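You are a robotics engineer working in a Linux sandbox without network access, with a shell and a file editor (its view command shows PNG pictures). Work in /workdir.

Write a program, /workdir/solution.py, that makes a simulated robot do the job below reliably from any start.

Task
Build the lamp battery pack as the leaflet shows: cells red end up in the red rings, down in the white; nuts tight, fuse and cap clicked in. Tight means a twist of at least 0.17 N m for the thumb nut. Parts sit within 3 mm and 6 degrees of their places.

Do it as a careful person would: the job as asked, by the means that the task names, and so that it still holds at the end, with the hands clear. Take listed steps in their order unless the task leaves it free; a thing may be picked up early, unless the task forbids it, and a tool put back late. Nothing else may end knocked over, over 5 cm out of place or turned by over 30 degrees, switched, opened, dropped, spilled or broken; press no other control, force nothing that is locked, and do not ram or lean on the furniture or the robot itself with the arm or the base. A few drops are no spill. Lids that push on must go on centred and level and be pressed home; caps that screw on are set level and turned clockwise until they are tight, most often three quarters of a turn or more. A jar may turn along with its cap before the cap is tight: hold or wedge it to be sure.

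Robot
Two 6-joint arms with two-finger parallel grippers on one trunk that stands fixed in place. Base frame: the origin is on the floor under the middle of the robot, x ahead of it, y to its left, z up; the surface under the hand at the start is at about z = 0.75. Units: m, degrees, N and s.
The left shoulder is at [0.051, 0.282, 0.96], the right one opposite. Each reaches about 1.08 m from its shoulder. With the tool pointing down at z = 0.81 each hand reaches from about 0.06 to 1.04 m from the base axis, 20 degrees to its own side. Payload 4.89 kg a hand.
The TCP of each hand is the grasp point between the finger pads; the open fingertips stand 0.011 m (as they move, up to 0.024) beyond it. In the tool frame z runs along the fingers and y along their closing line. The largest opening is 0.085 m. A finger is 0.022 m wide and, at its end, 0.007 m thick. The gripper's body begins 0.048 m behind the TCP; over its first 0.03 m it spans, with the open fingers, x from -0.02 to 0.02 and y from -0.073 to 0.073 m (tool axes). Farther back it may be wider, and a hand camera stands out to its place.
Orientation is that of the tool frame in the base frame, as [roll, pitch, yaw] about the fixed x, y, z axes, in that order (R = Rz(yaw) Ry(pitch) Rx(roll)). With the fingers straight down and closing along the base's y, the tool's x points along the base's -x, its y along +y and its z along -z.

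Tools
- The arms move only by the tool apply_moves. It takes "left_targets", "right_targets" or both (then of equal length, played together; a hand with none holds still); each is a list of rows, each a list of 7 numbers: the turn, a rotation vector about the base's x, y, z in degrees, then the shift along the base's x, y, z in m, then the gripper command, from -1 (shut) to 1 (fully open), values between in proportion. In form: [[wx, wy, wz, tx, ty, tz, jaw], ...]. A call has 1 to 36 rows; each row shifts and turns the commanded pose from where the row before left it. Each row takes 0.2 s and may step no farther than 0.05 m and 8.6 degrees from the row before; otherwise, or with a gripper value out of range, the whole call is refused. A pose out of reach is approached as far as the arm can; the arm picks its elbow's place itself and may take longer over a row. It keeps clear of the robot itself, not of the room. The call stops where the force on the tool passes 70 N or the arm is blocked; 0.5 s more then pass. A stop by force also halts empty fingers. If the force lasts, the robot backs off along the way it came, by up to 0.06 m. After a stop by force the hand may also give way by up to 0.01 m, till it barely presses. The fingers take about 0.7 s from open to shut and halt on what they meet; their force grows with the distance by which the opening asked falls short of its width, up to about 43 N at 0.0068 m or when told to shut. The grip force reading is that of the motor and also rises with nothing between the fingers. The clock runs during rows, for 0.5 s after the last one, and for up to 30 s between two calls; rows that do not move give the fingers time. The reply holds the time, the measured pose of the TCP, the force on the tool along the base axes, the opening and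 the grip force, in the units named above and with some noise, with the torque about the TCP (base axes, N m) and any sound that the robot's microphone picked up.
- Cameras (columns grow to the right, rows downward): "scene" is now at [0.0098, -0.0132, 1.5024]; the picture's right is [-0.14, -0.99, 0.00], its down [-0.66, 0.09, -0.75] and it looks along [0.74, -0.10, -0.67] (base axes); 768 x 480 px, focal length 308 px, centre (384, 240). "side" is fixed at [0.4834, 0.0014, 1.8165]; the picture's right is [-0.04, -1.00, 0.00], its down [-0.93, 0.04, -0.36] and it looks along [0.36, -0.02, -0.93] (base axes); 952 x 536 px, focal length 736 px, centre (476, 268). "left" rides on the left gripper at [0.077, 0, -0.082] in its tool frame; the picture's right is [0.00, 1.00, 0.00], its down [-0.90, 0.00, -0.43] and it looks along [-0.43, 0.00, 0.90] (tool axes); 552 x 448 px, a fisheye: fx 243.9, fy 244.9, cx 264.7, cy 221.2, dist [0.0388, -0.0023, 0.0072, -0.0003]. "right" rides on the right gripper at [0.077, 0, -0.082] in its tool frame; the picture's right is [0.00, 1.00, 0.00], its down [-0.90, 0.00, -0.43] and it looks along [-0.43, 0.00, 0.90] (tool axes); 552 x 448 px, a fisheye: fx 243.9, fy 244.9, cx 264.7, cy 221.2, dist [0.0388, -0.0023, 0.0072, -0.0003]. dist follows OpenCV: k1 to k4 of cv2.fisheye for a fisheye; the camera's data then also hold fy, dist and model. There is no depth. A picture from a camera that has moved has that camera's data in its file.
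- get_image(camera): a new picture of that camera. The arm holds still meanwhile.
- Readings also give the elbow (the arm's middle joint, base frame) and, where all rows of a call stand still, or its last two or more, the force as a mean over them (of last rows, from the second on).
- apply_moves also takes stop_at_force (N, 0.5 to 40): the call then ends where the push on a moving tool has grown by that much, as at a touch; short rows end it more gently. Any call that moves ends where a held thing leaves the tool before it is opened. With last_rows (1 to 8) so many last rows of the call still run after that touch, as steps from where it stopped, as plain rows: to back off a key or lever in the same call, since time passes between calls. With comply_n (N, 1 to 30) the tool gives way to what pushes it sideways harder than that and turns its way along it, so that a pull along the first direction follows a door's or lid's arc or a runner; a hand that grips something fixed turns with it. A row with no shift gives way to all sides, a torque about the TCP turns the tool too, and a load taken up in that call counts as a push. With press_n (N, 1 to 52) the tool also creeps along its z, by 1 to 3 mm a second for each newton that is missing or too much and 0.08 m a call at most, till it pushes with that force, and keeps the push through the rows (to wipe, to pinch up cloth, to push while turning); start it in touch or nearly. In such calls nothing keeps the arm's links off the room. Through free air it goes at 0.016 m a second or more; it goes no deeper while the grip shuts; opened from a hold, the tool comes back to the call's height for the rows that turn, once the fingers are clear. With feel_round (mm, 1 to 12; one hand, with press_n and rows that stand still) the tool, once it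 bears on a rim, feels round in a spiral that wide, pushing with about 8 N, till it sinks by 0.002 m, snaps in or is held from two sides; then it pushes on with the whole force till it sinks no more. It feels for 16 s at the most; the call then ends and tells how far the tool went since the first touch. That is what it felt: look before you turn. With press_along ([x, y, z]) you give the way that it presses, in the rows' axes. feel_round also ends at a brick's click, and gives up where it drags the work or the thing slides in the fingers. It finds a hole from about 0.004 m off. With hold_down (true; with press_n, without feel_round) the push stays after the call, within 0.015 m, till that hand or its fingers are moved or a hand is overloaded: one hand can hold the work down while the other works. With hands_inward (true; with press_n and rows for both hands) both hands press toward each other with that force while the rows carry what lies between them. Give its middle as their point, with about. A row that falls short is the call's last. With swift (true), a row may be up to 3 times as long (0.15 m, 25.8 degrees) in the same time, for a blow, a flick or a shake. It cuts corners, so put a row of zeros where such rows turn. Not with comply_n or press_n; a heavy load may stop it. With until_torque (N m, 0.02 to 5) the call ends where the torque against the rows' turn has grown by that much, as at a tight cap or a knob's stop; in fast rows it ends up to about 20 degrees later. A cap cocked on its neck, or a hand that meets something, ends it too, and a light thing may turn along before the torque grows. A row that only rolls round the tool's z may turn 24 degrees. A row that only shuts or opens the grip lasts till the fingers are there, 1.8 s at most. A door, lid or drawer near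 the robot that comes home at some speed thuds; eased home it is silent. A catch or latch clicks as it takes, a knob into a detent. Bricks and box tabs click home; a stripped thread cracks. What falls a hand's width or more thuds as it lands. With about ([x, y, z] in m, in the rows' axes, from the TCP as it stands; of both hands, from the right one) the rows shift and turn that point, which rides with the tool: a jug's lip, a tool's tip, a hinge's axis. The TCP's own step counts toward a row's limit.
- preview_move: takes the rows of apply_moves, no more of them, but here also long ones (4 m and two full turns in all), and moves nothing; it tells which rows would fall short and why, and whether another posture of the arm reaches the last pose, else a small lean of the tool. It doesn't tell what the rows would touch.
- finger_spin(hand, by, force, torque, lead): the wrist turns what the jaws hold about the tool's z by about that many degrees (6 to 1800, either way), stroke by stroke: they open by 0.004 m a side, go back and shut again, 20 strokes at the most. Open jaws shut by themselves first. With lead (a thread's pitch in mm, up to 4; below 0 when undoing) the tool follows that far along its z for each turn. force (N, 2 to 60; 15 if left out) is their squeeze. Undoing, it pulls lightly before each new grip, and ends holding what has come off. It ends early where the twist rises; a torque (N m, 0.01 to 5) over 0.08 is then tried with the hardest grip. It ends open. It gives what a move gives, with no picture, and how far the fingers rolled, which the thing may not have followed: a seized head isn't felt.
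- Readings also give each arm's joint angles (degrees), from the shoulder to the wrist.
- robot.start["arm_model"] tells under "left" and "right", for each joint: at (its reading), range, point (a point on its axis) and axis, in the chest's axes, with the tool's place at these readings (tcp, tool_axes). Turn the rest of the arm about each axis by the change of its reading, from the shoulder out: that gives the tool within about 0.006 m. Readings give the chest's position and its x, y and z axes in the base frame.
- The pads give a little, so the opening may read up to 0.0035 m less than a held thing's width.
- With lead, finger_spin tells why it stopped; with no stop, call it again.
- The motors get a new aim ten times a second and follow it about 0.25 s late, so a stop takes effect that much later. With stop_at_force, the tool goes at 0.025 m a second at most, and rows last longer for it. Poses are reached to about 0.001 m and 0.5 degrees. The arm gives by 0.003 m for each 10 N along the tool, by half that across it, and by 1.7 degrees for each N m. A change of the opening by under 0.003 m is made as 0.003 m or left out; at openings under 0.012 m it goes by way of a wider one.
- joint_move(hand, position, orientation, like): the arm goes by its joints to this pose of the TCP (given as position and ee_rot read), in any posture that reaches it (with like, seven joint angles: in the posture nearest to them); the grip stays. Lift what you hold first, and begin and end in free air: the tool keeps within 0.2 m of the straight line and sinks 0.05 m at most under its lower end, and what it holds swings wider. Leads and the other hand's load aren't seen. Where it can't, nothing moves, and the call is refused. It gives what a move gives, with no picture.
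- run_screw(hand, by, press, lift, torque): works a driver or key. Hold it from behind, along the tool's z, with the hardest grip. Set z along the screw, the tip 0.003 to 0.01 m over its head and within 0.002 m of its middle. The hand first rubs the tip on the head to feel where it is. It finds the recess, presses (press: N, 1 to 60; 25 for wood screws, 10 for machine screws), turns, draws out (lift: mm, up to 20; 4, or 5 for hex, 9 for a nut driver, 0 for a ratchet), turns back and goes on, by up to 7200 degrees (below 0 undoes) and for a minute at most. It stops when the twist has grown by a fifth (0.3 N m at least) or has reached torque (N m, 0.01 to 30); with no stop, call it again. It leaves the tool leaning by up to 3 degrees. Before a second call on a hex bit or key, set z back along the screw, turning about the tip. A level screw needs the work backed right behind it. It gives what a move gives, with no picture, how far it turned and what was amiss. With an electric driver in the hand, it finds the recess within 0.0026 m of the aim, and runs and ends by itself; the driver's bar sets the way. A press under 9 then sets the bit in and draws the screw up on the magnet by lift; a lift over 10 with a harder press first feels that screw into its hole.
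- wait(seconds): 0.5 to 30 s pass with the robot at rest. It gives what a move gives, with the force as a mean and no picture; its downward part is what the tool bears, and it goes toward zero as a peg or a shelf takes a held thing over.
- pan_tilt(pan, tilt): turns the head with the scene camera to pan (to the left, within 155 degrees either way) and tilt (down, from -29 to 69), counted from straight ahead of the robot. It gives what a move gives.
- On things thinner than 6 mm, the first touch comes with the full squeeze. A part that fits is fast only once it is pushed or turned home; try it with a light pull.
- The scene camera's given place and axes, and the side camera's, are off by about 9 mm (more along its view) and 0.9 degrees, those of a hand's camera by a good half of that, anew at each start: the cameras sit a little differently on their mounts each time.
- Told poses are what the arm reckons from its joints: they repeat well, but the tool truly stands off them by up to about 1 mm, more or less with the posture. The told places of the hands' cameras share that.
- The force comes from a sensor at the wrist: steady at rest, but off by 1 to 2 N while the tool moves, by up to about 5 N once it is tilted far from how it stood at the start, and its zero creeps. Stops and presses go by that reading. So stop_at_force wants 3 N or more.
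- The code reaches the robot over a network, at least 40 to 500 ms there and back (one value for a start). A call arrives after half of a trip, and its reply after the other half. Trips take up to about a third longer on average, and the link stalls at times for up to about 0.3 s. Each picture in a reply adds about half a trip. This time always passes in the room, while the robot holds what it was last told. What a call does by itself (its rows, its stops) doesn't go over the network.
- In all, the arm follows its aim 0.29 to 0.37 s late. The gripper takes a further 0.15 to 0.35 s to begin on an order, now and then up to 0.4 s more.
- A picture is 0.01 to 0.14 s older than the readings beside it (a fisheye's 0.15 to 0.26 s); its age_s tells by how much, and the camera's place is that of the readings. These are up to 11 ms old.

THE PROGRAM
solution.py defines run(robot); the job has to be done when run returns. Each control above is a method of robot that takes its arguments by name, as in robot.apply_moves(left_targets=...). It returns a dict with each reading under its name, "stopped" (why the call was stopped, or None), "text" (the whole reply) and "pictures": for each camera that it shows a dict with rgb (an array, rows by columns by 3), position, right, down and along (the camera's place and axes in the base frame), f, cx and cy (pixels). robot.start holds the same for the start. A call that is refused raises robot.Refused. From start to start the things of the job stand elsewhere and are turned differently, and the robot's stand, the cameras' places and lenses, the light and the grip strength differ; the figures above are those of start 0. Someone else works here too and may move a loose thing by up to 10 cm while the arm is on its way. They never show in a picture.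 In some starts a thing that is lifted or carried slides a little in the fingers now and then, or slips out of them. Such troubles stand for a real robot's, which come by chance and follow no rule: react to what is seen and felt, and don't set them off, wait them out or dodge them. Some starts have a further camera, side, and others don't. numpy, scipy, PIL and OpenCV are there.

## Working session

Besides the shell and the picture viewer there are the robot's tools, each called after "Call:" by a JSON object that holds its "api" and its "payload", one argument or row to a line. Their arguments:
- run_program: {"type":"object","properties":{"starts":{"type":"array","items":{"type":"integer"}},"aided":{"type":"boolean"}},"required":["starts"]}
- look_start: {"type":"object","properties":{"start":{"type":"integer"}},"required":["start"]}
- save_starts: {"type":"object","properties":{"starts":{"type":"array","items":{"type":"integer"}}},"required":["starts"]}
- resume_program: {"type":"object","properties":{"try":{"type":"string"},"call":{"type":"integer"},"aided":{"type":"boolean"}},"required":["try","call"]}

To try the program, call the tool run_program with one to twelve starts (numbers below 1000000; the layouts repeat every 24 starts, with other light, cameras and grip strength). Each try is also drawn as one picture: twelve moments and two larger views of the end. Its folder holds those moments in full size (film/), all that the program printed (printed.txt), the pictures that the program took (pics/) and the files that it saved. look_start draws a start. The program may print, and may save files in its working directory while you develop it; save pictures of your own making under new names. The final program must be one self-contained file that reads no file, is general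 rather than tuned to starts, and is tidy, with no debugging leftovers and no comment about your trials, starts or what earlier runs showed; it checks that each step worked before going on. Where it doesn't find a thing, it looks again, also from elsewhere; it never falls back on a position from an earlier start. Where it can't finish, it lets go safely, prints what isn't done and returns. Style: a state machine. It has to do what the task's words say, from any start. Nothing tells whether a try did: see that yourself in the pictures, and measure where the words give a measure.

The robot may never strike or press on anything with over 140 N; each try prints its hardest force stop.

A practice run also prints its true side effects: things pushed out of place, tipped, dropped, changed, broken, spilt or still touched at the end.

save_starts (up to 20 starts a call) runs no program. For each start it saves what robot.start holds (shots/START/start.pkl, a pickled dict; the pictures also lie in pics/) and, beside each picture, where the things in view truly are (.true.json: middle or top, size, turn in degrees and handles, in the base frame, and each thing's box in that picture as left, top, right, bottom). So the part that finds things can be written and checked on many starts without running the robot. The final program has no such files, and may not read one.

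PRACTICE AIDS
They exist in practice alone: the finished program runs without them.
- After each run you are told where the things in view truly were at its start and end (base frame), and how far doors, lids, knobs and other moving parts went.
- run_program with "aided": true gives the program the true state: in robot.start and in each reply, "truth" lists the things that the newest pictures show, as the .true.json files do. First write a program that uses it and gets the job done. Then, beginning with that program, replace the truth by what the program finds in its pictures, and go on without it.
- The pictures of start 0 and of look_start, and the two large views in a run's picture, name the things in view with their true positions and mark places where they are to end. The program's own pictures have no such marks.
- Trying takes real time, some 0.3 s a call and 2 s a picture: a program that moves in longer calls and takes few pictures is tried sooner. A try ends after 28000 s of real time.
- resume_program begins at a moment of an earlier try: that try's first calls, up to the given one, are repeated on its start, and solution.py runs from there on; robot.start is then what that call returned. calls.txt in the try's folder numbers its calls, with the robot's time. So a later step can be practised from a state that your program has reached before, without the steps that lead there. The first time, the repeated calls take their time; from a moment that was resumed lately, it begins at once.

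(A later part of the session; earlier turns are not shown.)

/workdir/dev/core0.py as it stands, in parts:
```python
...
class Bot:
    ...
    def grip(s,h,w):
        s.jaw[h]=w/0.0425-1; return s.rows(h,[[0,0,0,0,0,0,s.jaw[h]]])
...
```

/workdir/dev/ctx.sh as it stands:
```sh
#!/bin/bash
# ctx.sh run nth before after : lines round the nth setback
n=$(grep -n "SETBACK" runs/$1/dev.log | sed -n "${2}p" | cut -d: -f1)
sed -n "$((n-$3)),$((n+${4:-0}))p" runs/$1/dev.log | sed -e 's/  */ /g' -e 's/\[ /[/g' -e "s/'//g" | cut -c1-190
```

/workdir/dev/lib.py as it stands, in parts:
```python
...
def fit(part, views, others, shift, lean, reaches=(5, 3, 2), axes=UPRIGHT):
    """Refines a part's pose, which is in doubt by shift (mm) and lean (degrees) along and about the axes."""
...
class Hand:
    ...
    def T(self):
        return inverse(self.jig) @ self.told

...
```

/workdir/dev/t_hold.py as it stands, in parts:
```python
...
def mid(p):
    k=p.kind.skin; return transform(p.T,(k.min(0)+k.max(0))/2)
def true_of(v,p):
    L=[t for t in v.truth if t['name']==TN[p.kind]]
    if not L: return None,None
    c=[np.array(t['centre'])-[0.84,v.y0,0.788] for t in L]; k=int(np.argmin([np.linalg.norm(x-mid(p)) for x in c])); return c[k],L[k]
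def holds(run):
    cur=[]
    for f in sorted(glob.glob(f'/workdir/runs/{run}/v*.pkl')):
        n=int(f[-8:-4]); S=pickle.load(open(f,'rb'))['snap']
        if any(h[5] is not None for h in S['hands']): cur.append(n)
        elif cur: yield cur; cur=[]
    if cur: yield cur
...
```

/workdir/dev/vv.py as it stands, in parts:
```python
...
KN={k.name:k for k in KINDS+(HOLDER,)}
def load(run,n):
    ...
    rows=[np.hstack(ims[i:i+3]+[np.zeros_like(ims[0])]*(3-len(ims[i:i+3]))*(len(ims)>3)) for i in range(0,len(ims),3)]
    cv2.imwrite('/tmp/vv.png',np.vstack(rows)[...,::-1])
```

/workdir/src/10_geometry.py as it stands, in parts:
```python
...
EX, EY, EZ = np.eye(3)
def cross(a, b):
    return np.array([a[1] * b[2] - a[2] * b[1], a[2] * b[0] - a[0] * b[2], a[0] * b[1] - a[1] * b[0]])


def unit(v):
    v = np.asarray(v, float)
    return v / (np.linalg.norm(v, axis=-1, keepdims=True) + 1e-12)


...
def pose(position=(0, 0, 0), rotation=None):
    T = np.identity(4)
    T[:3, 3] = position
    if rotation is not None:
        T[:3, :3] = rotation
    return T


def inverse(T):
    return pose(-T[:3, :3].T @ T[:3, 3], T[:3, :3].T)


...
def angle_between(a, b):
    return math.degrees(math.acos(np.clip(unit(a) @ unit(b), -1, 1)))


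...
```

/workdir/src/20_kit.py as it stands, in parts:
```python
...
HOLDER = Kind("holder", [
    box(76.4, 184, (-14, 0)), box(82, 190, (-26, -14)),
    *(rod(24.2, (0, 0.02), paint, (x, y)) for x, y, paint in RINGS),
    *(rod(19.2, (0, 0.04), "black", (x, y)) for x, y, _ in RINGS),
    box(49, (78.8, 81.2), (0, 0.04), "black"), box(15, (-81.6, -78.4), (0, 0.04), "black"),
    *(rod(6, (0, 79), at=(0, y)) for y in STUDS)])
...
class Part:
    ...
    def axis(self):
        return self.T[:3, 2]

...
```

```bash
cd /workdir && for s in 1 12; do awk '/PLAN fuse/{f=1} /PLAN contact/{f=0} f' runs/013_start$s/dev.log | tail -19 | sed -e 's/  */ /g' -e 's/\[ /[/g' -e "s/'//g" | cut -c1-190; done
```

```text
 track holder sup 20>27 [0.7 0.6 -0.3] moved [0.1 1. 0.3] [-0. 0. -0.2] err [0.7 0.6 0.2] truetilt 0 yaw -90.0
 285 t749 r rows2 [-0. -100.8 53.9] F [-0.1 -0.7 -0.4] w18.7 
 286 t751 r rows3 {sf: 5} [0.5 -100.7 42.5] F [-0.4 -0.6 -0.3] w18.7 
 287 look
 track fuse sup 12>25 [0.6 -79.3 20.9] moved [0. -0. -0.3] [0. 0.1 -0.1] err [0.6 0.7 -0.1] truetilt 1 yaw -91.0
 track holder sup 22>24 [0.4 0.4 -0. ] moved [-0.3 -0.2 0.3] [0. 0. -0.] err [0.4 0.4 0.5] truetilt 0 yaw -90.0
 288 t753 r rows2 [-0. -100.9 41.5] F [-0.3 -0.5 -0.6] w18.7 
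 289 t756 r rows11 {sf: 5} [-0.1 -101.1 35.2] F [0.8 -0.8 -0.6] w18.7 [TOUCH 8]
 290 t774 r rows6 {press_n: 10, feel_round: 2} [-0. -100.7 33.3] F [1.7 -0.8 7.2] w18.7 [the right: [0.0, 0.0006, -0.0015]]
 291 t776 r rows6 {press_n: 18} [0.3 -100.7 28.9] F [1.2 -0.3 13.2] w18.7 [heard: snap]
 292 t778 r rows6 {press_n: 2} [-0.1 -100.5 29. ] F [3.2 -0.6 2.2] w18.7 
== release at call 292 t778
 293 t780 r rows1 [-0.1 -100.5 29. ] F [-0.3 -0.8 -0.2] w29.5 
 294 t782 r rows5 [-1.5 -100.5 57.5] F [-0.7 -0.8 -0.6] w29.5 
== verify at call 294 t782
 295 look
 track holder sup 43>43 [0.2 0.3 0. ] moved [-0.2 -0.1 0. ] [-0. -0. -0.1] err [0.2 0.3 0.6] truetilt 0 yaw -90.0
 fit fuse met 1.00 [-0.7 -79.9 8.1] moved [-0.4 0. 0.5] [1.2 0.2 0.4] err [0.3 0.1 0.1] truetilt 1 yaw -88.0
== choose at call 295 t782
 384 look
 track fuse sup 3>33 [0.3 -80.8 30.9] moved [0.2 -0.3 -1. ] [0.1 -0.2 0. ] err [0.4 0.2 -0.1] truetilt 2 yaw -90.0
 track holder sup 23>25 [0.1 -0.1 -0.3] moved [-0.1 0.7 0.2] [-0. 0. 0.2] err [0.1 -0. 0.2] truetilt 0 yaw -90.0
 385 t938 r rows2 [0.2 -100.2 53.8] F [0.2 0.5 -0.3] w18.9 
 386 t940 r rows3 {sf: 5} [0.2 -100.2 43.4] F [0. 0.7 0.3] w18.9 
 387 look
 track fuse sup 21>25 [0.3 -79.3 21.6] moved [0.1 0.4 0. ] [0.1 -0.1 0. ] err [0.3 0.7 0.6] truetilt 1 yaw -90.0
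 track holder sup 24>22 [0.3 0.2 -0.2] moved [0.2 0.2 0.1] [0. 0. -0.] err [0.4 0.2 0.3] truetilt 0 yaw -90.0
 388 t941 r rows2 [1.3 -101.3 41.6] F [-0.2 1. -0.4] w18.9 
 389 t944 r rows11 {sf: 5} [0.6 -101.2 35.8] F [0.8 -0.3 -0.1] w18.4 [TOUCH 8]
 390 t958 r rows6 {press_n: 10, feel_round: 2} [0.3 -102.9 30.1] F [-0.6 1.3 1.4] w18.4 [the right: [-0.0005, -0.0015, -0.005], heard: snap, stopped in row 6 (right hand): it sank and bears 
== release at call 390 t958
 391 t959 r rows1 [0.3 -102.9 30. ] F [0.1 1.1 0. ] w28.7 
 392 t961 r rows5 [0.3 -102.9 59.9] F [0.3 0.8 -0.7] w28.7 
== verify at call 392 t961
 393 look
 track holder sup 25>36 [-0.7 0.1 -0.4] moved [-1.1 -0.1 -0.2] [-0. 0. -0.] err [0.3 0.1 0.2] truetilt 0 yaw -90.0
 fit fuse met 1.00 [-1.5 -80.3 8.4] moved [-0.9 -0.4 1.2] [0.9 0.1 0.4] err [-0.5 0.8 -0.6] truetilt 3 yaw -90.0
== choose at call 393 t961
```

```bash
cd /workdir/dev && export OMP_NUM_THREADS=1 OPENBLAS_NUM_THREADS=1 && cat > t_grip.py <<'EOF'
"""relative error (load - holder) at the last look before the first descent, for ways of tracking"""
from t_hold import *
def ortho(T): return pose(T[:3,3],Rotation.from_matrix(T[:3,:3]).as_matrix())
def cases(runs,kind):
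    for run in runs:
        for H in holds(run):
            V=[load(run,n) for n in H[:3]]
            if len(V)==3 and V[0].hand.load.kind is kind and V[2].state=='insert': yield run,H,V
def variant(V,usual,which):
    g=V[0].hand.grip
    for k in which:
        v=V[k]; h=v.hand; p=Part(h.load.kind,h.T@g); fit(p,[v],v.others(h.load),*usual,(3,2),h.T[:3,:3]); g=inverse(h.T)@p.T
    return g
if __name__=='__main__':
    VAR={'none':(None,()),'cur':(((0.6,0.15,0.4),(0.3,0.7,0.3)),(0,1,2)),'first':(((0.6,0.15,0.4),(0.3,0.7,0.3)),(0,)),'last':(((0.6,0.15,0.4),(0.3,0.7,0.3)),(2,)),
      'lastT':(((0.5,0.15,0.2),(0.2,0.2,0.2)),(2,)),'firstT':(((0.5,0.15,0.2),(0.2,0.2,0.2)),(0,))}
    E={k:[] for k in VAR}; meta=[]
    for run,H,V in cases(sys.argv[2:],KN[sys.argv[1]]):
        v=V[2]; h=v.hand; c,t=true_of(v,h.load); hold=Part(HOLDER,ortho(v.holder.T)); ch,_=true_of(v,hold)
        if c is None or ch is None: continue
        fit(hold,[v],v.others(v.holder),(1.2,1.2,0.5),(0.05,0.05,0.8),(3,2)); eh=mid(hold)-ch
        ex=unit(h.T[:3,0]*(1,1,0)); ey=cross(EZ,ex)
        for k,(u,w) in VAR.items():
            e=mid(Part(h.load.kind,h.T@variant(V,u,w)))-c-eh; E[k].append(np.array([e@ex,e@ey,e[2]])*1e3)
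        meta.append((run[4:],H[2],h.side[0],round(h.load.axis[2]),round(angle_between(h.T[:3,2],-EZ))))
    up=np.array([m[3] for m in meta])
    for k in E:
        e=np.array(E[k]); ok=np.abs(np.array(E['none'])).max(1)<5
        for s in (1,-1):
            m=ok&(up==s)
            if m.any(): print(k,s,m.sum(),'mean',e[m].mean(0).round(2).tolist(),'sd',e[m].std(0).round(2).tolist(),'max',np.abs(e[m]).max(0))
    pickle.dump((E,meta),open('/tmp/grip.pkl','wb'))
    for m,a,b in zip(meta,E['none'],E['cur']):
        if max(abs(a[0]),abs(b[0]))>1.1: print(m,a,b)
EOF
time python3 t_grip.py cell 013_start{0,1,2,3,7,9,12,15,21,38}
```

```text
none 1 40 mean [-0.45, -0.05, -0.47] sd [0.41, 0.52, 0.75] max [1.3 1.2 2.9]
none -1 41 mean [0.44, 0.2, -0.1] sd [0.76, 0.59, 0.63] max [1.9 1.4 2.3]
cur 1 40 mean [-0.47, 0.05, -0.46] sd [0.45, 0.34, 0.64] max [1.2 0.9 1.9]
cur -1 41 mean [0.53, 0.05, -0.27] sd [0.75, 0.36, 0.54] max [3.  0.8 1.4]
first 1 40 mean [-0.49, 0.0, -0.48] sd [0.46, 0.44, 0.76] max [1.4 1.5 2.9]
first -1 41 mean [0.64, 0.2, -0.23] sd [0.75, 0.62, 0.64] max [2.3 1.7 2.2]
last 1 40 mean [-0.56, 0.03, -0.47] sd [0.45, 0.33, 0.67] max [1.5 0.8 2.1]
last -1 41 mean [0.37, 0.1, -0.23] sd [0.61, 0.42, 0.61] max [1.6 0.8 1.8]
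lastT 1 40 mean [-0.57, 0.03, -0.42] sd [0.52, 0.33, 0.7] max [2.  0.8 2.6]
lastT -1 41 mean [0.39, 0.11, -0.15] sd [0.6, 0.43, 0.58] max [1.8 0.9 1.9]
firstT 1 40 mean [-0.48, 0.0, -0.43] sd [0.48, 0.45, 0.75] max [1.5 1.5 2.9]
firstT -1 41 mean [0.71, 0.2, -0.15] sd [0.73, 0.62, 0.62] max [2.1 1.6 2.2]
('start1', 122, 'l', 1, 8) [-0.6 -0.2 -0.9] [-1.1  0.2 -0.9]
('start1', 225, 'l', -1, 16) [ 1.7 -0.1 -0.1] [1.  0.1 0.4]
('start3', 190, 'l', -1, 16) [ 1.3  0.  -0. ] [ 1.5  0.1 -0.2]
('start3', 215, 'r', -1, 22) [0.8 0.4 2.3] [ 3.  -0.2  0.5]
('start3', 239, 'l', -1, 34) [1.9 0.5 0.1] [-0.8  0.2 -0.6]
('start7', 120, 'l', 1, 8) [-1.2  0.7 -1.5] [-1.  -0.2 -1.5]
('start7', 210, 'r', -1, 7) [ 1.3 -0.1  0.4] [0.9 0.2 0.2]
('start7', 276, 'l', -1, 16) [-0.   0.5  1.5] [1.4 0.  0.3]
('start9', 166, 'l', 1, 30) [-1.3  0.3 -0.7] [-1.2  0.4  0.3]
('start12', 259, 'r', -1, 23) [ 1.1  0.7 -0.5] [ 1.5  0.4 -0.8]
('start12', 283, 'l', -1, 34) [ 0.4  1.  -0.3] [-1.5  0.2 -1.2]
('start15', 103, 'l', 1, 15) [-1.1  0.  -0.6] [-1.   0.4 -0.4]
('start15', 186, 'l', -1, 9) [ 1.2 -0.6  0.3] [ 1.6 -0.4  0.5]
('start21', 288, 'l', -1, 37) [ 1.9 -0.5 -0.5] [ 1.7 -0.2 -0.2]
('start38', 285, 'l', -1, 16) [ 1.2 -0.9 -1.2] [ 0.9 -0.5 -0.4]
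real	0m45.419s
user	0m44.111s
sys	0m1.712s
```

```bash
cd /workdir/dev && export OMP_NUM_THREADS=1 OPENBLAS_NUM_THREADS=1 && cat > vm.py <<'EOF'
"""vm.py run:call ... raw crops round the fingers"""
from vv import *
ims=[]
for a in sys.argv[1:]:
    r,n=a.split(':'); v=load(r,int(n)); im=cv2.resize(np.ascontiguousarray(v.rgb[110:400,140:400]),None,fx=1.6,fy=1.6,interpolation=cv2.INTER_CUBIC)
    cv2.putText(im,a[4:],(4,14),0,0.5,(255,255,0)); ims.append(im)
ims+=[np.zeros_like(ims[0])]*(-len(ims)%4*(len(ims)>4))
cv2.imwrite('/tmp/vv.png',np.vstack([np.hstack(ims[i:i+4]) for i in range(0,len(ims),4)])[...,::-1])
EOF
python3 vm.py 013_start7:174 013_start7:177 013_start7:179 013_start3:236 013_start9:251 013_start21:317 013_start3:215 013_start9:403
```

```text
(no output)
```

View /tmp/vv.png

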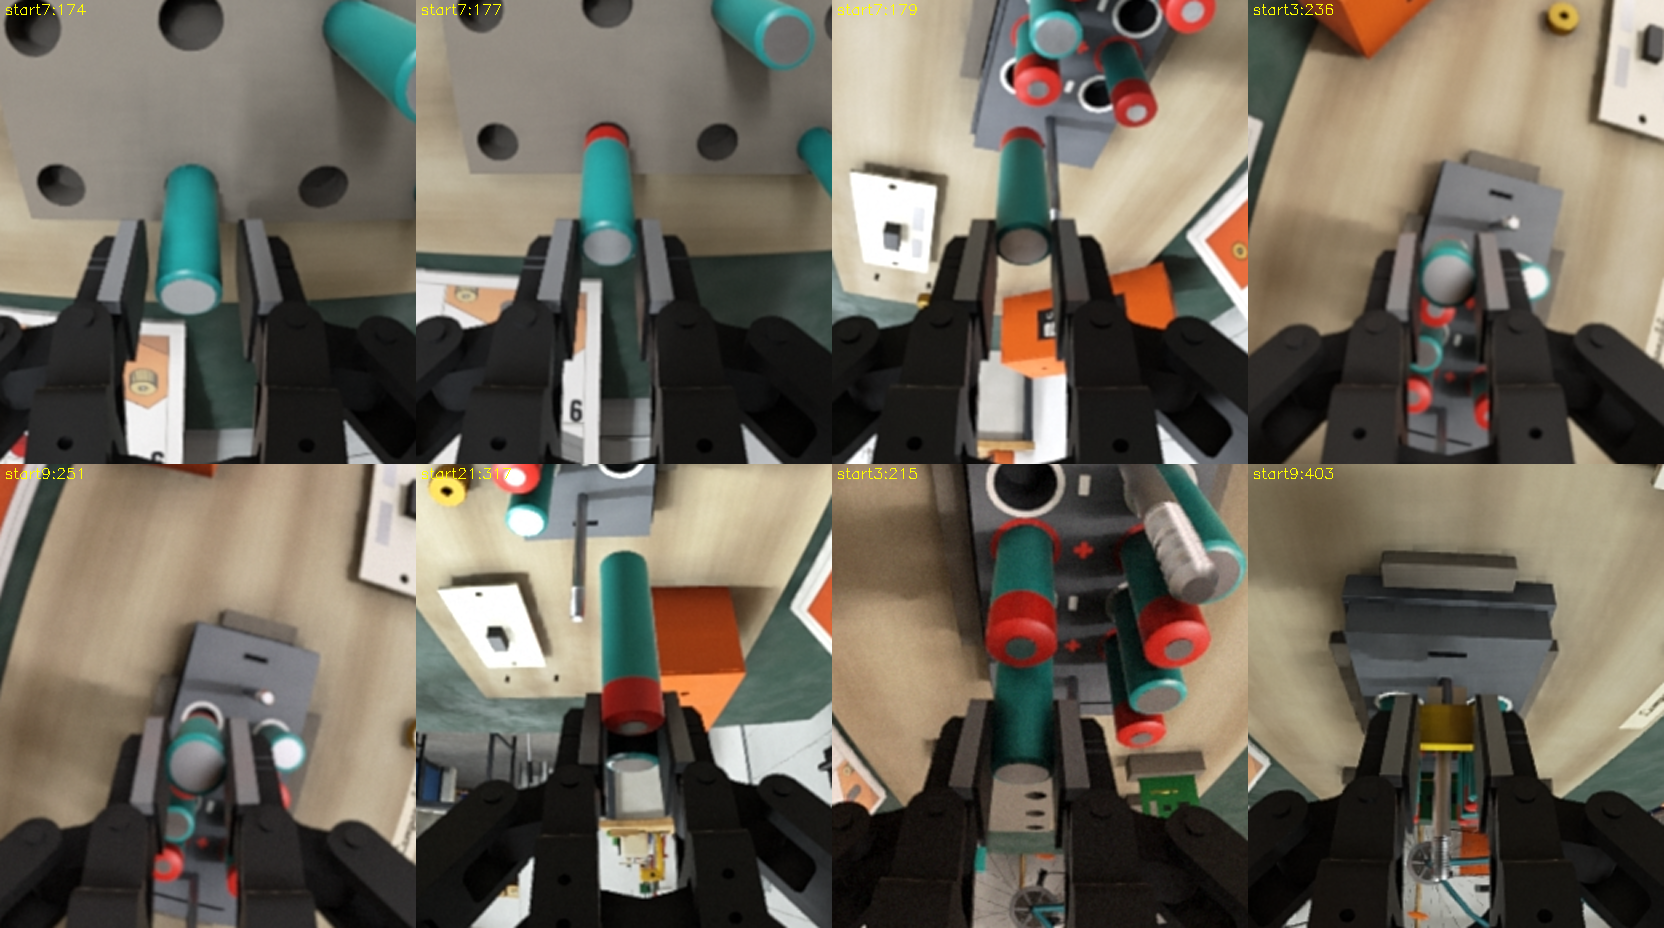

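```bash
cd /workdir && grep -h "PLAN circ" runs/013_start*/dev.log | cut -c1-150; awk '/PLAN circ/{f=1} f' runs/013_start7/dev.log | head -16 | sed -e 's/  */ /g' | cut -c1-170; echo; dev/ctx.sh 013_start21 5 34 0 | grep -v "look$"; cd dev; python3 - <<'EOF'
from vv import *
import glob
for s in (0,1,2,3,7,9,12,15,21,38):
    f=sorted(glob.glob(f'/workdir/runs/013_start{s}/s*.pkl'))[0]; S=pickle.load(open(f,'rb'))
    for k,T in S['loose']:
        if k=='circuit board': print(s,f[-9:],T[:3,3]*1e3,T[:3,2],T[:3,1])
EOF
```

```text
   PLAN circuit board left [-90.4 202.1   5.2] -> [ 0.8 79.7 11.5] seat cost 0.6 tilts [15, 15] camera 180 hold [-18.2   0.   39.1]
   PLAN circuit board left [-90.2 202.2   5.4] -> [-0.1 79.6 12. ] seat cost 0.6 tilts [15, 15] camera 180 hold [-18.2   0.   39.1]
   PLAN circuit board left [-90.3 201.7   6. ] -> [-0.3 79.4 12.1] seat cost 0.6 tilts [15, 15] camera -180 hold [-18.2   0.   39.1]
   PLAN circuit board left [-90.2 201.    5.9] -> [ 0.3 80.3 11.4] seat cost 0.6 tilts [15, 15] camera -180 hold [-18.2   0.   39.1]
   PLAN circuit board left [-90.1 200.5   5.4] -> [ 0.3 82.9 12.1] seat cost 0.4 tilts [15, 14] camera -180 hold [-18.2   0.   39.1]
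   PLAN circuit board left [-89.9 201.7   4.8] -> [-0.9 79.2 11.6] seat cost 0.6 tilts [15, 15] camera -180 hold [-18.2   0.   39.1]
   PLAN circuit board left [-89.9 201.3   4.5] -> [-0.9 79.2 11.6] seat cost 0.8 tilts [23, 23] camera -180 hold [-19.1   0.   30.3]
   PLAN circuit board right [-93.9 202.9   9. ] -> [ 0.4 79.8 11.7] seat cost 1.8 tilts [53, 37] camera 180 hold [-27.3   0.   20.9]
   PLAN circuit board right [-93.1 203.6  24.9] -> [ 0.4 70.1 12.7] seat cost 1.8 tilts [61, 30] camera 179 hold [-20.2   0.   29. ]
   PLAN circuit board left [-90.2 201.7   5.4] -> [ 0.3 80.4 12. ] seat cost 0.6 tilts [15, 15] camera 180 hold [-18.2   0.   39.1]
 PLAN circuit board right [-93.9 202.9 9. ] -> [ 0.4 79.8 11.7] seat cost 1.8 tilts [53, 37] camera 180 hold [-27.3 0. 20.9]
== approach at call 281 t687
 282 t696 l rows36 [-438.1 510.4 291.2] F [ 0.9 0.2 -0.6] w28.1 
 283 t698 l rows3 [-438. 510.4 291.3] F [ 1. 0.2 -0.5] w28.1 
 284 t707 r rows36 [-115.1 203.5 191.8] F [-0.8 -0.7 1.3] w13.9 
 285 t709 r rows7 [-115.1 203.4 91.3] F [-0.6 -1. 1.3] w13.9 
 286 look
 287 t714 r rows18 [-115. 203.2 81.6] F [-0.3 -1.3 1.4] w13.9 
 288 look
 fit circuit board met 0.48 [-95.4 201.4 10.3] moved [-1.5 -1.4 1.3] [-0.3 -0.2 0.6] err [-5.4 0.4 4.3] truetilt 2 yaw -90.0
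 fit circuit board met 0.50 [-96.3 200.4 10.5] moved [-2.4 -2.4 1.5] [-2.2 0.4 1. ] err [-6.3 -0.6 4.5] truetilt 2 yaw -90.0
 fit circuit board met 0.52 [-95.5 202.3 10.3] moved [ 0.8 1.8 -0.3] [ 4.4 -3.5 -1.7] err [-5.5 1.3 4.3] truetilt 2 yaw -90.0
 fit circuit board met 0.37 [-95.4 201.3 10.2] moved [ 0. -0.1 -0.1] [ 0. 0. -0.3] err [-5.4 0.3 4.2] truetilt 2 yaw -90.0
== grasp at call 288 t714
 289 t716 r rows2 [-116.1 202.1 82.7] F [-0.7 -0.7 1.2] w13.9 
 290 t719 r rows12 {'sf': 5} [-116.1 202.4 37.2] F [-0.6 -1.1 1.5] w13.9 

 fit circuit board met 0.74 [-90. 200.9 4.8] moved [0.1 0.3 -0.6] [0.6 0.3 -0.5] err [0. -0.1 -1.2] truetilt 3 yaw -90.0
 fit circuit board met 0.72 [-90. 200.8 4.6] moved [0. -0. -0.1] [0.1 0.1 -0.1] err [0. -0.2 -1.4] truetilt 3 yaw -90.0
 fit circuit board met 0.54 [-89.9 201.2 4.7] moved [0.1 0.4 0.1] [-0.1 0.1 0.5] err [0.1 0.2 -1.3] truetilt 3 yaw -90.0
== grasp at call 369 t973
 370 t975 l rows2 [-107.4 202.5 89.1] F [0. -1.5 0.6] w14.1 
 371 t978 l rows12 {sf: 5} [-107.7 202.7 43.5] F [-0.3 -1.4 1.1] w14.1 
 fit circuit board met 0.38 [-90.1 201.1 4.5] moved [-0.2 0.3 -0.1] [-0.6 -0. 1.7] err [-0.1 0.1 -1.5] truetilt 3 yaw -90.0
 fit circuit board met 0.60 [-89.9 200.7 4.8] moved [0.1 -0.1 0.2] [-0.4 -0.3 0.4] err [0.1 -0.3 -1.2] truetilt 3 yaw -90.0
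 373 t980 l rows2 [-107.7 202.6 43.6] F [-0.3 -1.1 0.6] w14.1 
 374 t982 l rows1 [-107.7 203. 43.4] F [-0.3 -0.5 1.2] w1.6 
 375 t984 l rows6 [-108. 203. 78.7] F [-0.6 -1.4 0.1] w1.6 
== carry at call 375 t984
 track circuit board sup 18>24 [-89.5 200.7 40.3] moved [0.7 -0.2 0.2] [0.3 -0.1 0.6] err [0.5 -0.3 -1.7] truetilt 3 yaw -91.0
 377 t989 l rows20 [-18.6 83.6 88. ] F [-0.1 -1.5 0.4] w1.6 
== insert at call 377 t989
 track circuit board sup 22>27 [-0.3 82.7 49.4] moved [-0.1 -0.2 -0.1] [-0.1 0. 0.6] err [0.7 -0.3 -1.6] truetilt 0 yaw -91.0
 track holder sup 1>11 [1.4 0.6 -0.3] moved [0.8 0.6 -0. ] [-0. 0. 0.4] err [0.4 0.7 1.6] truetilt 0 yaw -90.0
 379 t991 l rows2 [-17.8 90.6 97.7] F [-0.2 -1.4 -0.1] w1.6 
 380 t992 l rows4 {sf: 5} [-17.7 90.6 84. ] F [-0.6 -1.1 0.2] w1.6 
 track circuit board sup 28>27 [0.4 89.7 45.3] moved [-0.2 0. -0.1] [0.1 0. 0.3] err [0.4 -0.3 -0.7] truetilt 0 yaw -91.0
 track holder sup 0>7 [2.8 1.8 -0.3] moved [1.5 1.2 -0. ] [-0. 0. 0.8] err [2. 1.8 4.5] truetilt 0 yaw -90.0
 382 t995 l rows4 [-18.5 111.8 109.4] F [-0.6 -1.6 -0.2] w1.6 
 383 t1000 l rows24 {sf: 5} [-18.4 111.7 73.8] F [-0.3 -1.4 0.3] w1.6 
== release at call 383 t1000
 384 t1002 l rows1 [-18.4 111.8 73.8] F [-0.2 -1.6 0.8] w14.1 
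 385 t1004 l rows5 [-18.7 111.9 103.4] F [-0.1 -1.6 -0.1] w14.1 
== verify at call 385 t1004
 track holder sup 0>0 [2.8 1.8 -0.3] moved [0. 0. 0.] [0. -0. -0.] err [2.5 1.7 15.5] truetilt 0 yaw -90.0
 fit circuit board met 0.00 [-0.7 205. 27. ] moved [0. 0. 0.] [0. 0. 0.] err [0.3 65. 52. ] truetilt 90 yaw -2.0
!! SETBACK the circuit board is not seen in its seat
1 s0064.pkl [-90.19 202.16   5.38] [0.   0.02 1.  ] [-0.   -1.    0.02]
2 s0064.pkl [-90.15 201.     5.94] [0.   0.01 1.  ] [ 0.   -1.    0.01]
3 s0065.pkl [-89.95 201.71   4.78] [0.   0.02 1.  ] [-0.   -1.    0.02]
7 s0064.pkl [-93.88 202.85   9.05] [-1.    0.01 -0.  ] [-0.01 -1.    0.01]
9 s0065.pkl [-90.18 201.73   5.42] [0.   0.02 1.  ] [-0.    1.   -0.02]
12 s0065.pkl [-90.26 201.74   6.05] [0.   0.02 1.  ] [-0.01 -1.    0.02]
15 s0064.pkl [-90.32 200.81   6.24] [0.   0.01 1.  ] [-0.   -1.    0.01]
21 s0065.pkl [-90.13 200.55   5.35] [-0.    0.06  1.  ] [ 0.    1.   -0.06]
38 s0064.pkl [-90.27 202.15   4.27] [0.01 0.02 1.  ] [-0.   -1.    0.02]
```

```bash
cd /workdir && dev/ctx.sh 013_start15 3 42 6 | grep -vE "look$|fit cell"; dev/ctx.sh 013_start7 3 9 0; awk '/SETBACK the cell has left/{f=1} f' runs/013_start7/dev.log | grep -m1 PLAN | cut -c1-150;  dev/ctx.sh 013_start21 2 8 0;  dev/ctx.sh 013_start38 1 8 0; dev/ctx.sh 013_start7 2 7 0
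```

```text
== approach at call 240 t603
 241 t608 r rows18 [-236.8 63.5 85.4] F [-1.2 0.2 0.3] w28.5 
 243 t613 r rows18 [-236.8 62.7 75. ] F [-1.4 1.1 -0.1] w28.5 
== grasp at call 244 t613
 245 t617 r rows12 {sf: 5} [-237.2 62.8 30.9] F [-0.6 -0.1 -0.2] w28.5 
 247 t619 r rows2 [-237.1 62.9 30. ] F [-0.9 -0.3 -0.5] w28.5 
 248 t620 r rows1 [-237.1 63. 30.1] F [-0.9 -0.3 -0.2] w18.0 
 249 t622 r rows6 [-237.3 62.8 64.7] F [-1.3 0. -1.3] w18.0 
== carry at call 249 t622
 track cell sup 55>58 [-238.9 62. 29.6] moved [-0.3 0.1 0. ] [-0.5 0.3 -0. ] err [-0.1 0.9 0.6] truetilt 179 yaw -120.0
 251 t628 r rows21 [21.2 -34.2 117.5] F [-0.9 0.9 0. ] w18.0 
== insert at call 251 t628
 track cell sup 31>52 [20.1 -34.7 82.4] moved [-0.1 0.7 0.1] [-0.1 -0.1 0. ] err [0. -0. 0.4] truetilt 180 yaw -75.0
 track holder sup 64>63 [-0.5 0.2 -0.6] moved [-0.3 0.2 0. ] [-0. 0. -0.1] err [-0.5 0.3 -0.1] truetilt 0 yaw -90.0
 253 t630 r rows2 [22.3 -35.2 117.3] F [-1.3 0.3 -0.6] w18.0 
 254 t633 r rows12 {sf: 5} [21. -35.6 72.6] F [-1.2 0.3 -0.5] w18.0 
 track cell sup 51>50 [20.2 -36.1 37.3] moved [-0. 0. -0.2] [0.1 -0.1 0. ] err [0.1 -0.4 0.3] truetilt 180 yaw -75.0
 track holder sup 40>41 [-0.4 0. -0.4] moved [0.1 -0.2 0.2] [0. 0. 0.1] err [-0.4 0.1 0.1] truetilt 0 yaw -90.0
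 256 t635 r rows2 [21.1 -35.6 71.4] F [-0.8 -0.4 -0.7] w18.0 
 257 t639 r rows18 {sf: 5} [21.6 -35.6 48. ] F [-0.4 -0.5 1. ] w18.0 [TOUCH 18]
== release at call 257 t639
 258 t640 r rows1 [21.6 -35.6 48. ] F [-0.6 0.8 0.1] w27.9 
 259 t642 r rows5 [21.5 -34.7 78. ] F [-1. -0.4 -0.6] w27.9 
== verify at call 259 t642
 track holder sup 47>49 [-0.4 -0. -0.2] moved [-0.1 -0.1 0.2] [-0. 0. -0.1] err [-0.5 -0. 0.3] truetilt 0 yaw -90.0
== choose at call 260 t642
 PLAN cell left [72.1 335.3 11.7] -> [20.5 12. 12.3] seat cost 0.4 tilts [15, 15] camera 90 hold [3.3 0. -36.1]
== approach at call 260 t642
!! SETBACK no free way for the right hand
== recover at call 260 t642
== choose at call 260 t642
 PLAN cell left [72.1 335.3 11.7] -> [20.5 12. 12.3] seat cost 0.4 tilts [15, 15] camera 90 hold [3.3 0. -36.1]
== approach at call 260 t642
!! SETBACK no free way for the right hand
== recover at call 260 t642
 fit cell met 0.87 [76.7 335.3 10.6] moved [-0.2 0.5 0.5] [-0.4 -0.9 0. ] err [1.4 0.3 0.6] truetilt 180 yaw -90.0
 fit cell met 0.81 [76.8 335.1 10.3] moved [-0.1 0.3 0.1] [-0.2 0. 0. ] err [1.5 0.1 0.3] truetilt 180 yaw -90.0
 245 t608 l rows2 [73.9 335.7 46.9] F [-0.1 0. -0.8] w28.1 
 246 t610 l rows1 [73.9 335.7 47.1] F [0. -0.2 -0.4] w18.3 
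 247 t612 l rows6 [73.5 335.9 81.8] F [0. -0.3 -1.9] w18.3 
== carry at call 247 t612
 248 look
 track cell sup 31>64 [76.4 336.2 44.9] moved [-0. 0.7 -0.1] [-0.4 0.4 -0. ] err [1.1 0.2 -0.1] truetilt 179 yaw -90.0
 249 t615 l rows31 [73.5 335.7 158. ] F [-0.1 -0.2 -1.3] w0.0 [stopped in row 5 (left hand): the held thing left the tool]
!! SETBACK the cell has left the left hand
   PLAN cell left [ 76.8 335.1  11.7] -> [ 21.2 -35.8  12.6] seat cost 0.4 tilts [15, 15] camera 90 hold [  3.3   0.  -36.1]
 fit cell met 0.89 [-243.4 105.6 -5.5] moved [-0. -0. 0.2] [-0.1 0.1 0. ] 
 254 t646 r rows2 [-243.4 105.3 30.4] F [-1.4 -0.2 -0.5] w28.0 
 255 t648 r rows1 [-243.4 105.2 30.3] F [-1.5 0. -0.5] w17.9 
 256 t650 r rows6 [-243.9 104.9 64.8] F [-1.4 0.3 -1.6] w17.9 
== carry at call 256 t650
 257 look
 track cell sup 57>65 [-243.5 105.1 29.2] moved [0.3 0. 0.2] [-0. 0.6 0. ] err [-0.7 -2.1 0.2] truetilt 179 yaw 150.0
 258 t654 r rows21 [5.5 -19.6 159.3] F [-1.3 0. -0.4] w0.0 [heard: thud, stopped in row 15 (right hand): the held thing left the tool]
!! SETBACK the cell has left the right hand
 111 t398 l rows36 [27.8 158.9 97.2] F [-0.2 0.2 0.4] w28.6 
 112 look
 113 t403 l rows18 [27.3 158.8 86.5] F [-0.1 -0.3 1. ] w28.6 
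 114 look
 fit cell met 0.83 [28.8 158.7 6.9] moved [0.8 0.4 -0.4] [-0.1 -0.1 0. ] err [1. -0.3 0.9] truetilt 0 yaw 18.0
 fit cell met 0.84 [28.8 158.6 6.9] moved [0.8 0.3 -0.4] [-0.3 -0.2 0. ] err [1. -0.4 0.9] truetilt 0 yaw 18.0
 fit cell met 0.83 [28.8 158.7 6.9] moved [0. 0.1 0. ] [0.1 -0.1 0. ] err [1.1 -0.4 0.9] truetilt 0 yaw 18.0
 fit cell met 0.85 [29. 158.6 6.6] moved [0.2 -0.1 -0.3] [0. 0.1 -0. ] err [1.2 -0.4 0.6] truetilt 0 yaw 18.0
!! SETBACK things are not where they were round the cell
 190 look
 191 t480 l rows18 [-242.6 11.2 79. ] F [1. -0.4 -0.6] w28.1 
 192 look
 fit cell met 0.89 [-237.1 8.1 -6.5] moved [2.2 -1.2 -4.4] [-0.1 0.3 0. ] 
 fit cell met 0.88 [-237.1 8.1 -6.5] moved [2.2 -1.2 -4.4] [-0.1 0.5 -0. ] 
 fit cell met 0.90 [-237.1 8.1 -6.5] moved [0. -0. -0.1] [0. 0. -0.] 
 fit cell met 0.88 [-237.4 8.2 -6.1] moved [-0.3 0.1 0.3] [-0.2 0.2 0. ] 
!! SETBACK things are not where they were round the cell
```

```bash
cd /workdir/dev && export OMP_NUM_THREADS=1 OPENBLAS_NUM_THREADS=1 && awk '/PLAN contact/{f=1} /PLAN cover/{f=0} f' ../runs/013_start1/dev.log | tail -24 | sed -e 's/  */ /g' -e 's/\[ /[/g' -e "s/'//g" | cut -c1-170; python3 - <<'EOF'
from vv import *
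ims=[load('013_start0',n).rgb for n in (340,343,349,373,376,352)]
cv2.imwrite('/tmp/vv.png',np.vstack([np.hstack(ims[:3]),np.hstack(ims[3:])])[...,::-1])
EOF
```

```text
 306 look
 track contact plate sup 61>99 [-89.7 -220.1 21.9] moved [-0.3 -0. -0.1] [0.2 0.1 -0.2] err [0.3 -0.2 -0.6] truetilt 0 yaw -90.0
 307 t812 r rows17 [0.1 4. 124.7] F [-0.6 -0.5 -0.7] w14.0 
== insert at call 307 t812
 308 look
 track contact plate sup 110>112 [-0.4 0.1 98.7] moved [-0.1 0.1 -0.2] [0. -0.1 0. ] err [-0.4 0.2 -0.8] truetilt 1 yaw -90.0
 track holder sup 0>0 [0.2 0.3 0. ] moved [0. 0. 0.] [-0. -0. 0.] err [0.2 0.3 0.6] truetilt 0 yaw -90.0
 309 t814 r rows2 [1. 3.8 125.4] F [-0.5 -0.4 -1.2] w14.0 
 310 t816 r rows3 {sf: 5} [0. 4.3 115.1] F [-0.4 -0.7 -0.9] w14.0 
 311 look
 track contact plate sup 114>113 [-0.2 0.8 88.9] moved [0.1 0.1 -0.1] [-0. -0.1 0.1] err [-0.3 -0.2 -0.6] truetilt 1 yaw -90.0
 track holder sup 0>0 [0.2 0.3 0. ] moved [0. 0. 0.] [-0. 0. -0.] err [0.2 0.3 0.8] truetilt 0 yaw -90.0
 312 t818 r rows2 [1.3 4.4 116.1] F [-0.8 -0.2 -0.9] w14.0 
 313 t823 r rows29 {sf: 5} [0.9 3.9 92. ] F [-0.7 -0.8 -0.6] w14.0 [TOUCH 19]
 314 t842 r rows6 {press_n: 10, feel_round: 2} [1.7 3.8 73.6] F [-3.6 -1.7 6.8] w14.0 [the right: [0.001, -0.0003, -0.0002]]
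== release at call 314 t842
 315 t844 r rows1 [1.7 3.8 73.6] F [-0.1 -0.2 -0.1] w24.0 
 316 t846 r rows5 [2.5 3.9 98.9] F [-0.4 -0.4 -1.1] w24.0 
 317 t848 r rows2 [1.6 4.1 103.9] F [-0.5 -0.7 -0.7] w24.0 
== verify at call 317 t848
 318 look
 track holder sup 1>7 [1.2 0.8 0. ] moved [1. 0.5 0. ] [-0. 0. 0.3] err [0.1 -0.2 1.4] truetilt 0 yaw -90.0
 fit contact plate met 0.31 [1.3 0.8 53. ] moved [0.4 -0. -0.1] [-0. 0.2 -0.2] err [0.3 0.8 5.9] truetilt 0 yaw -90.0
== choose at call 318 t848
```

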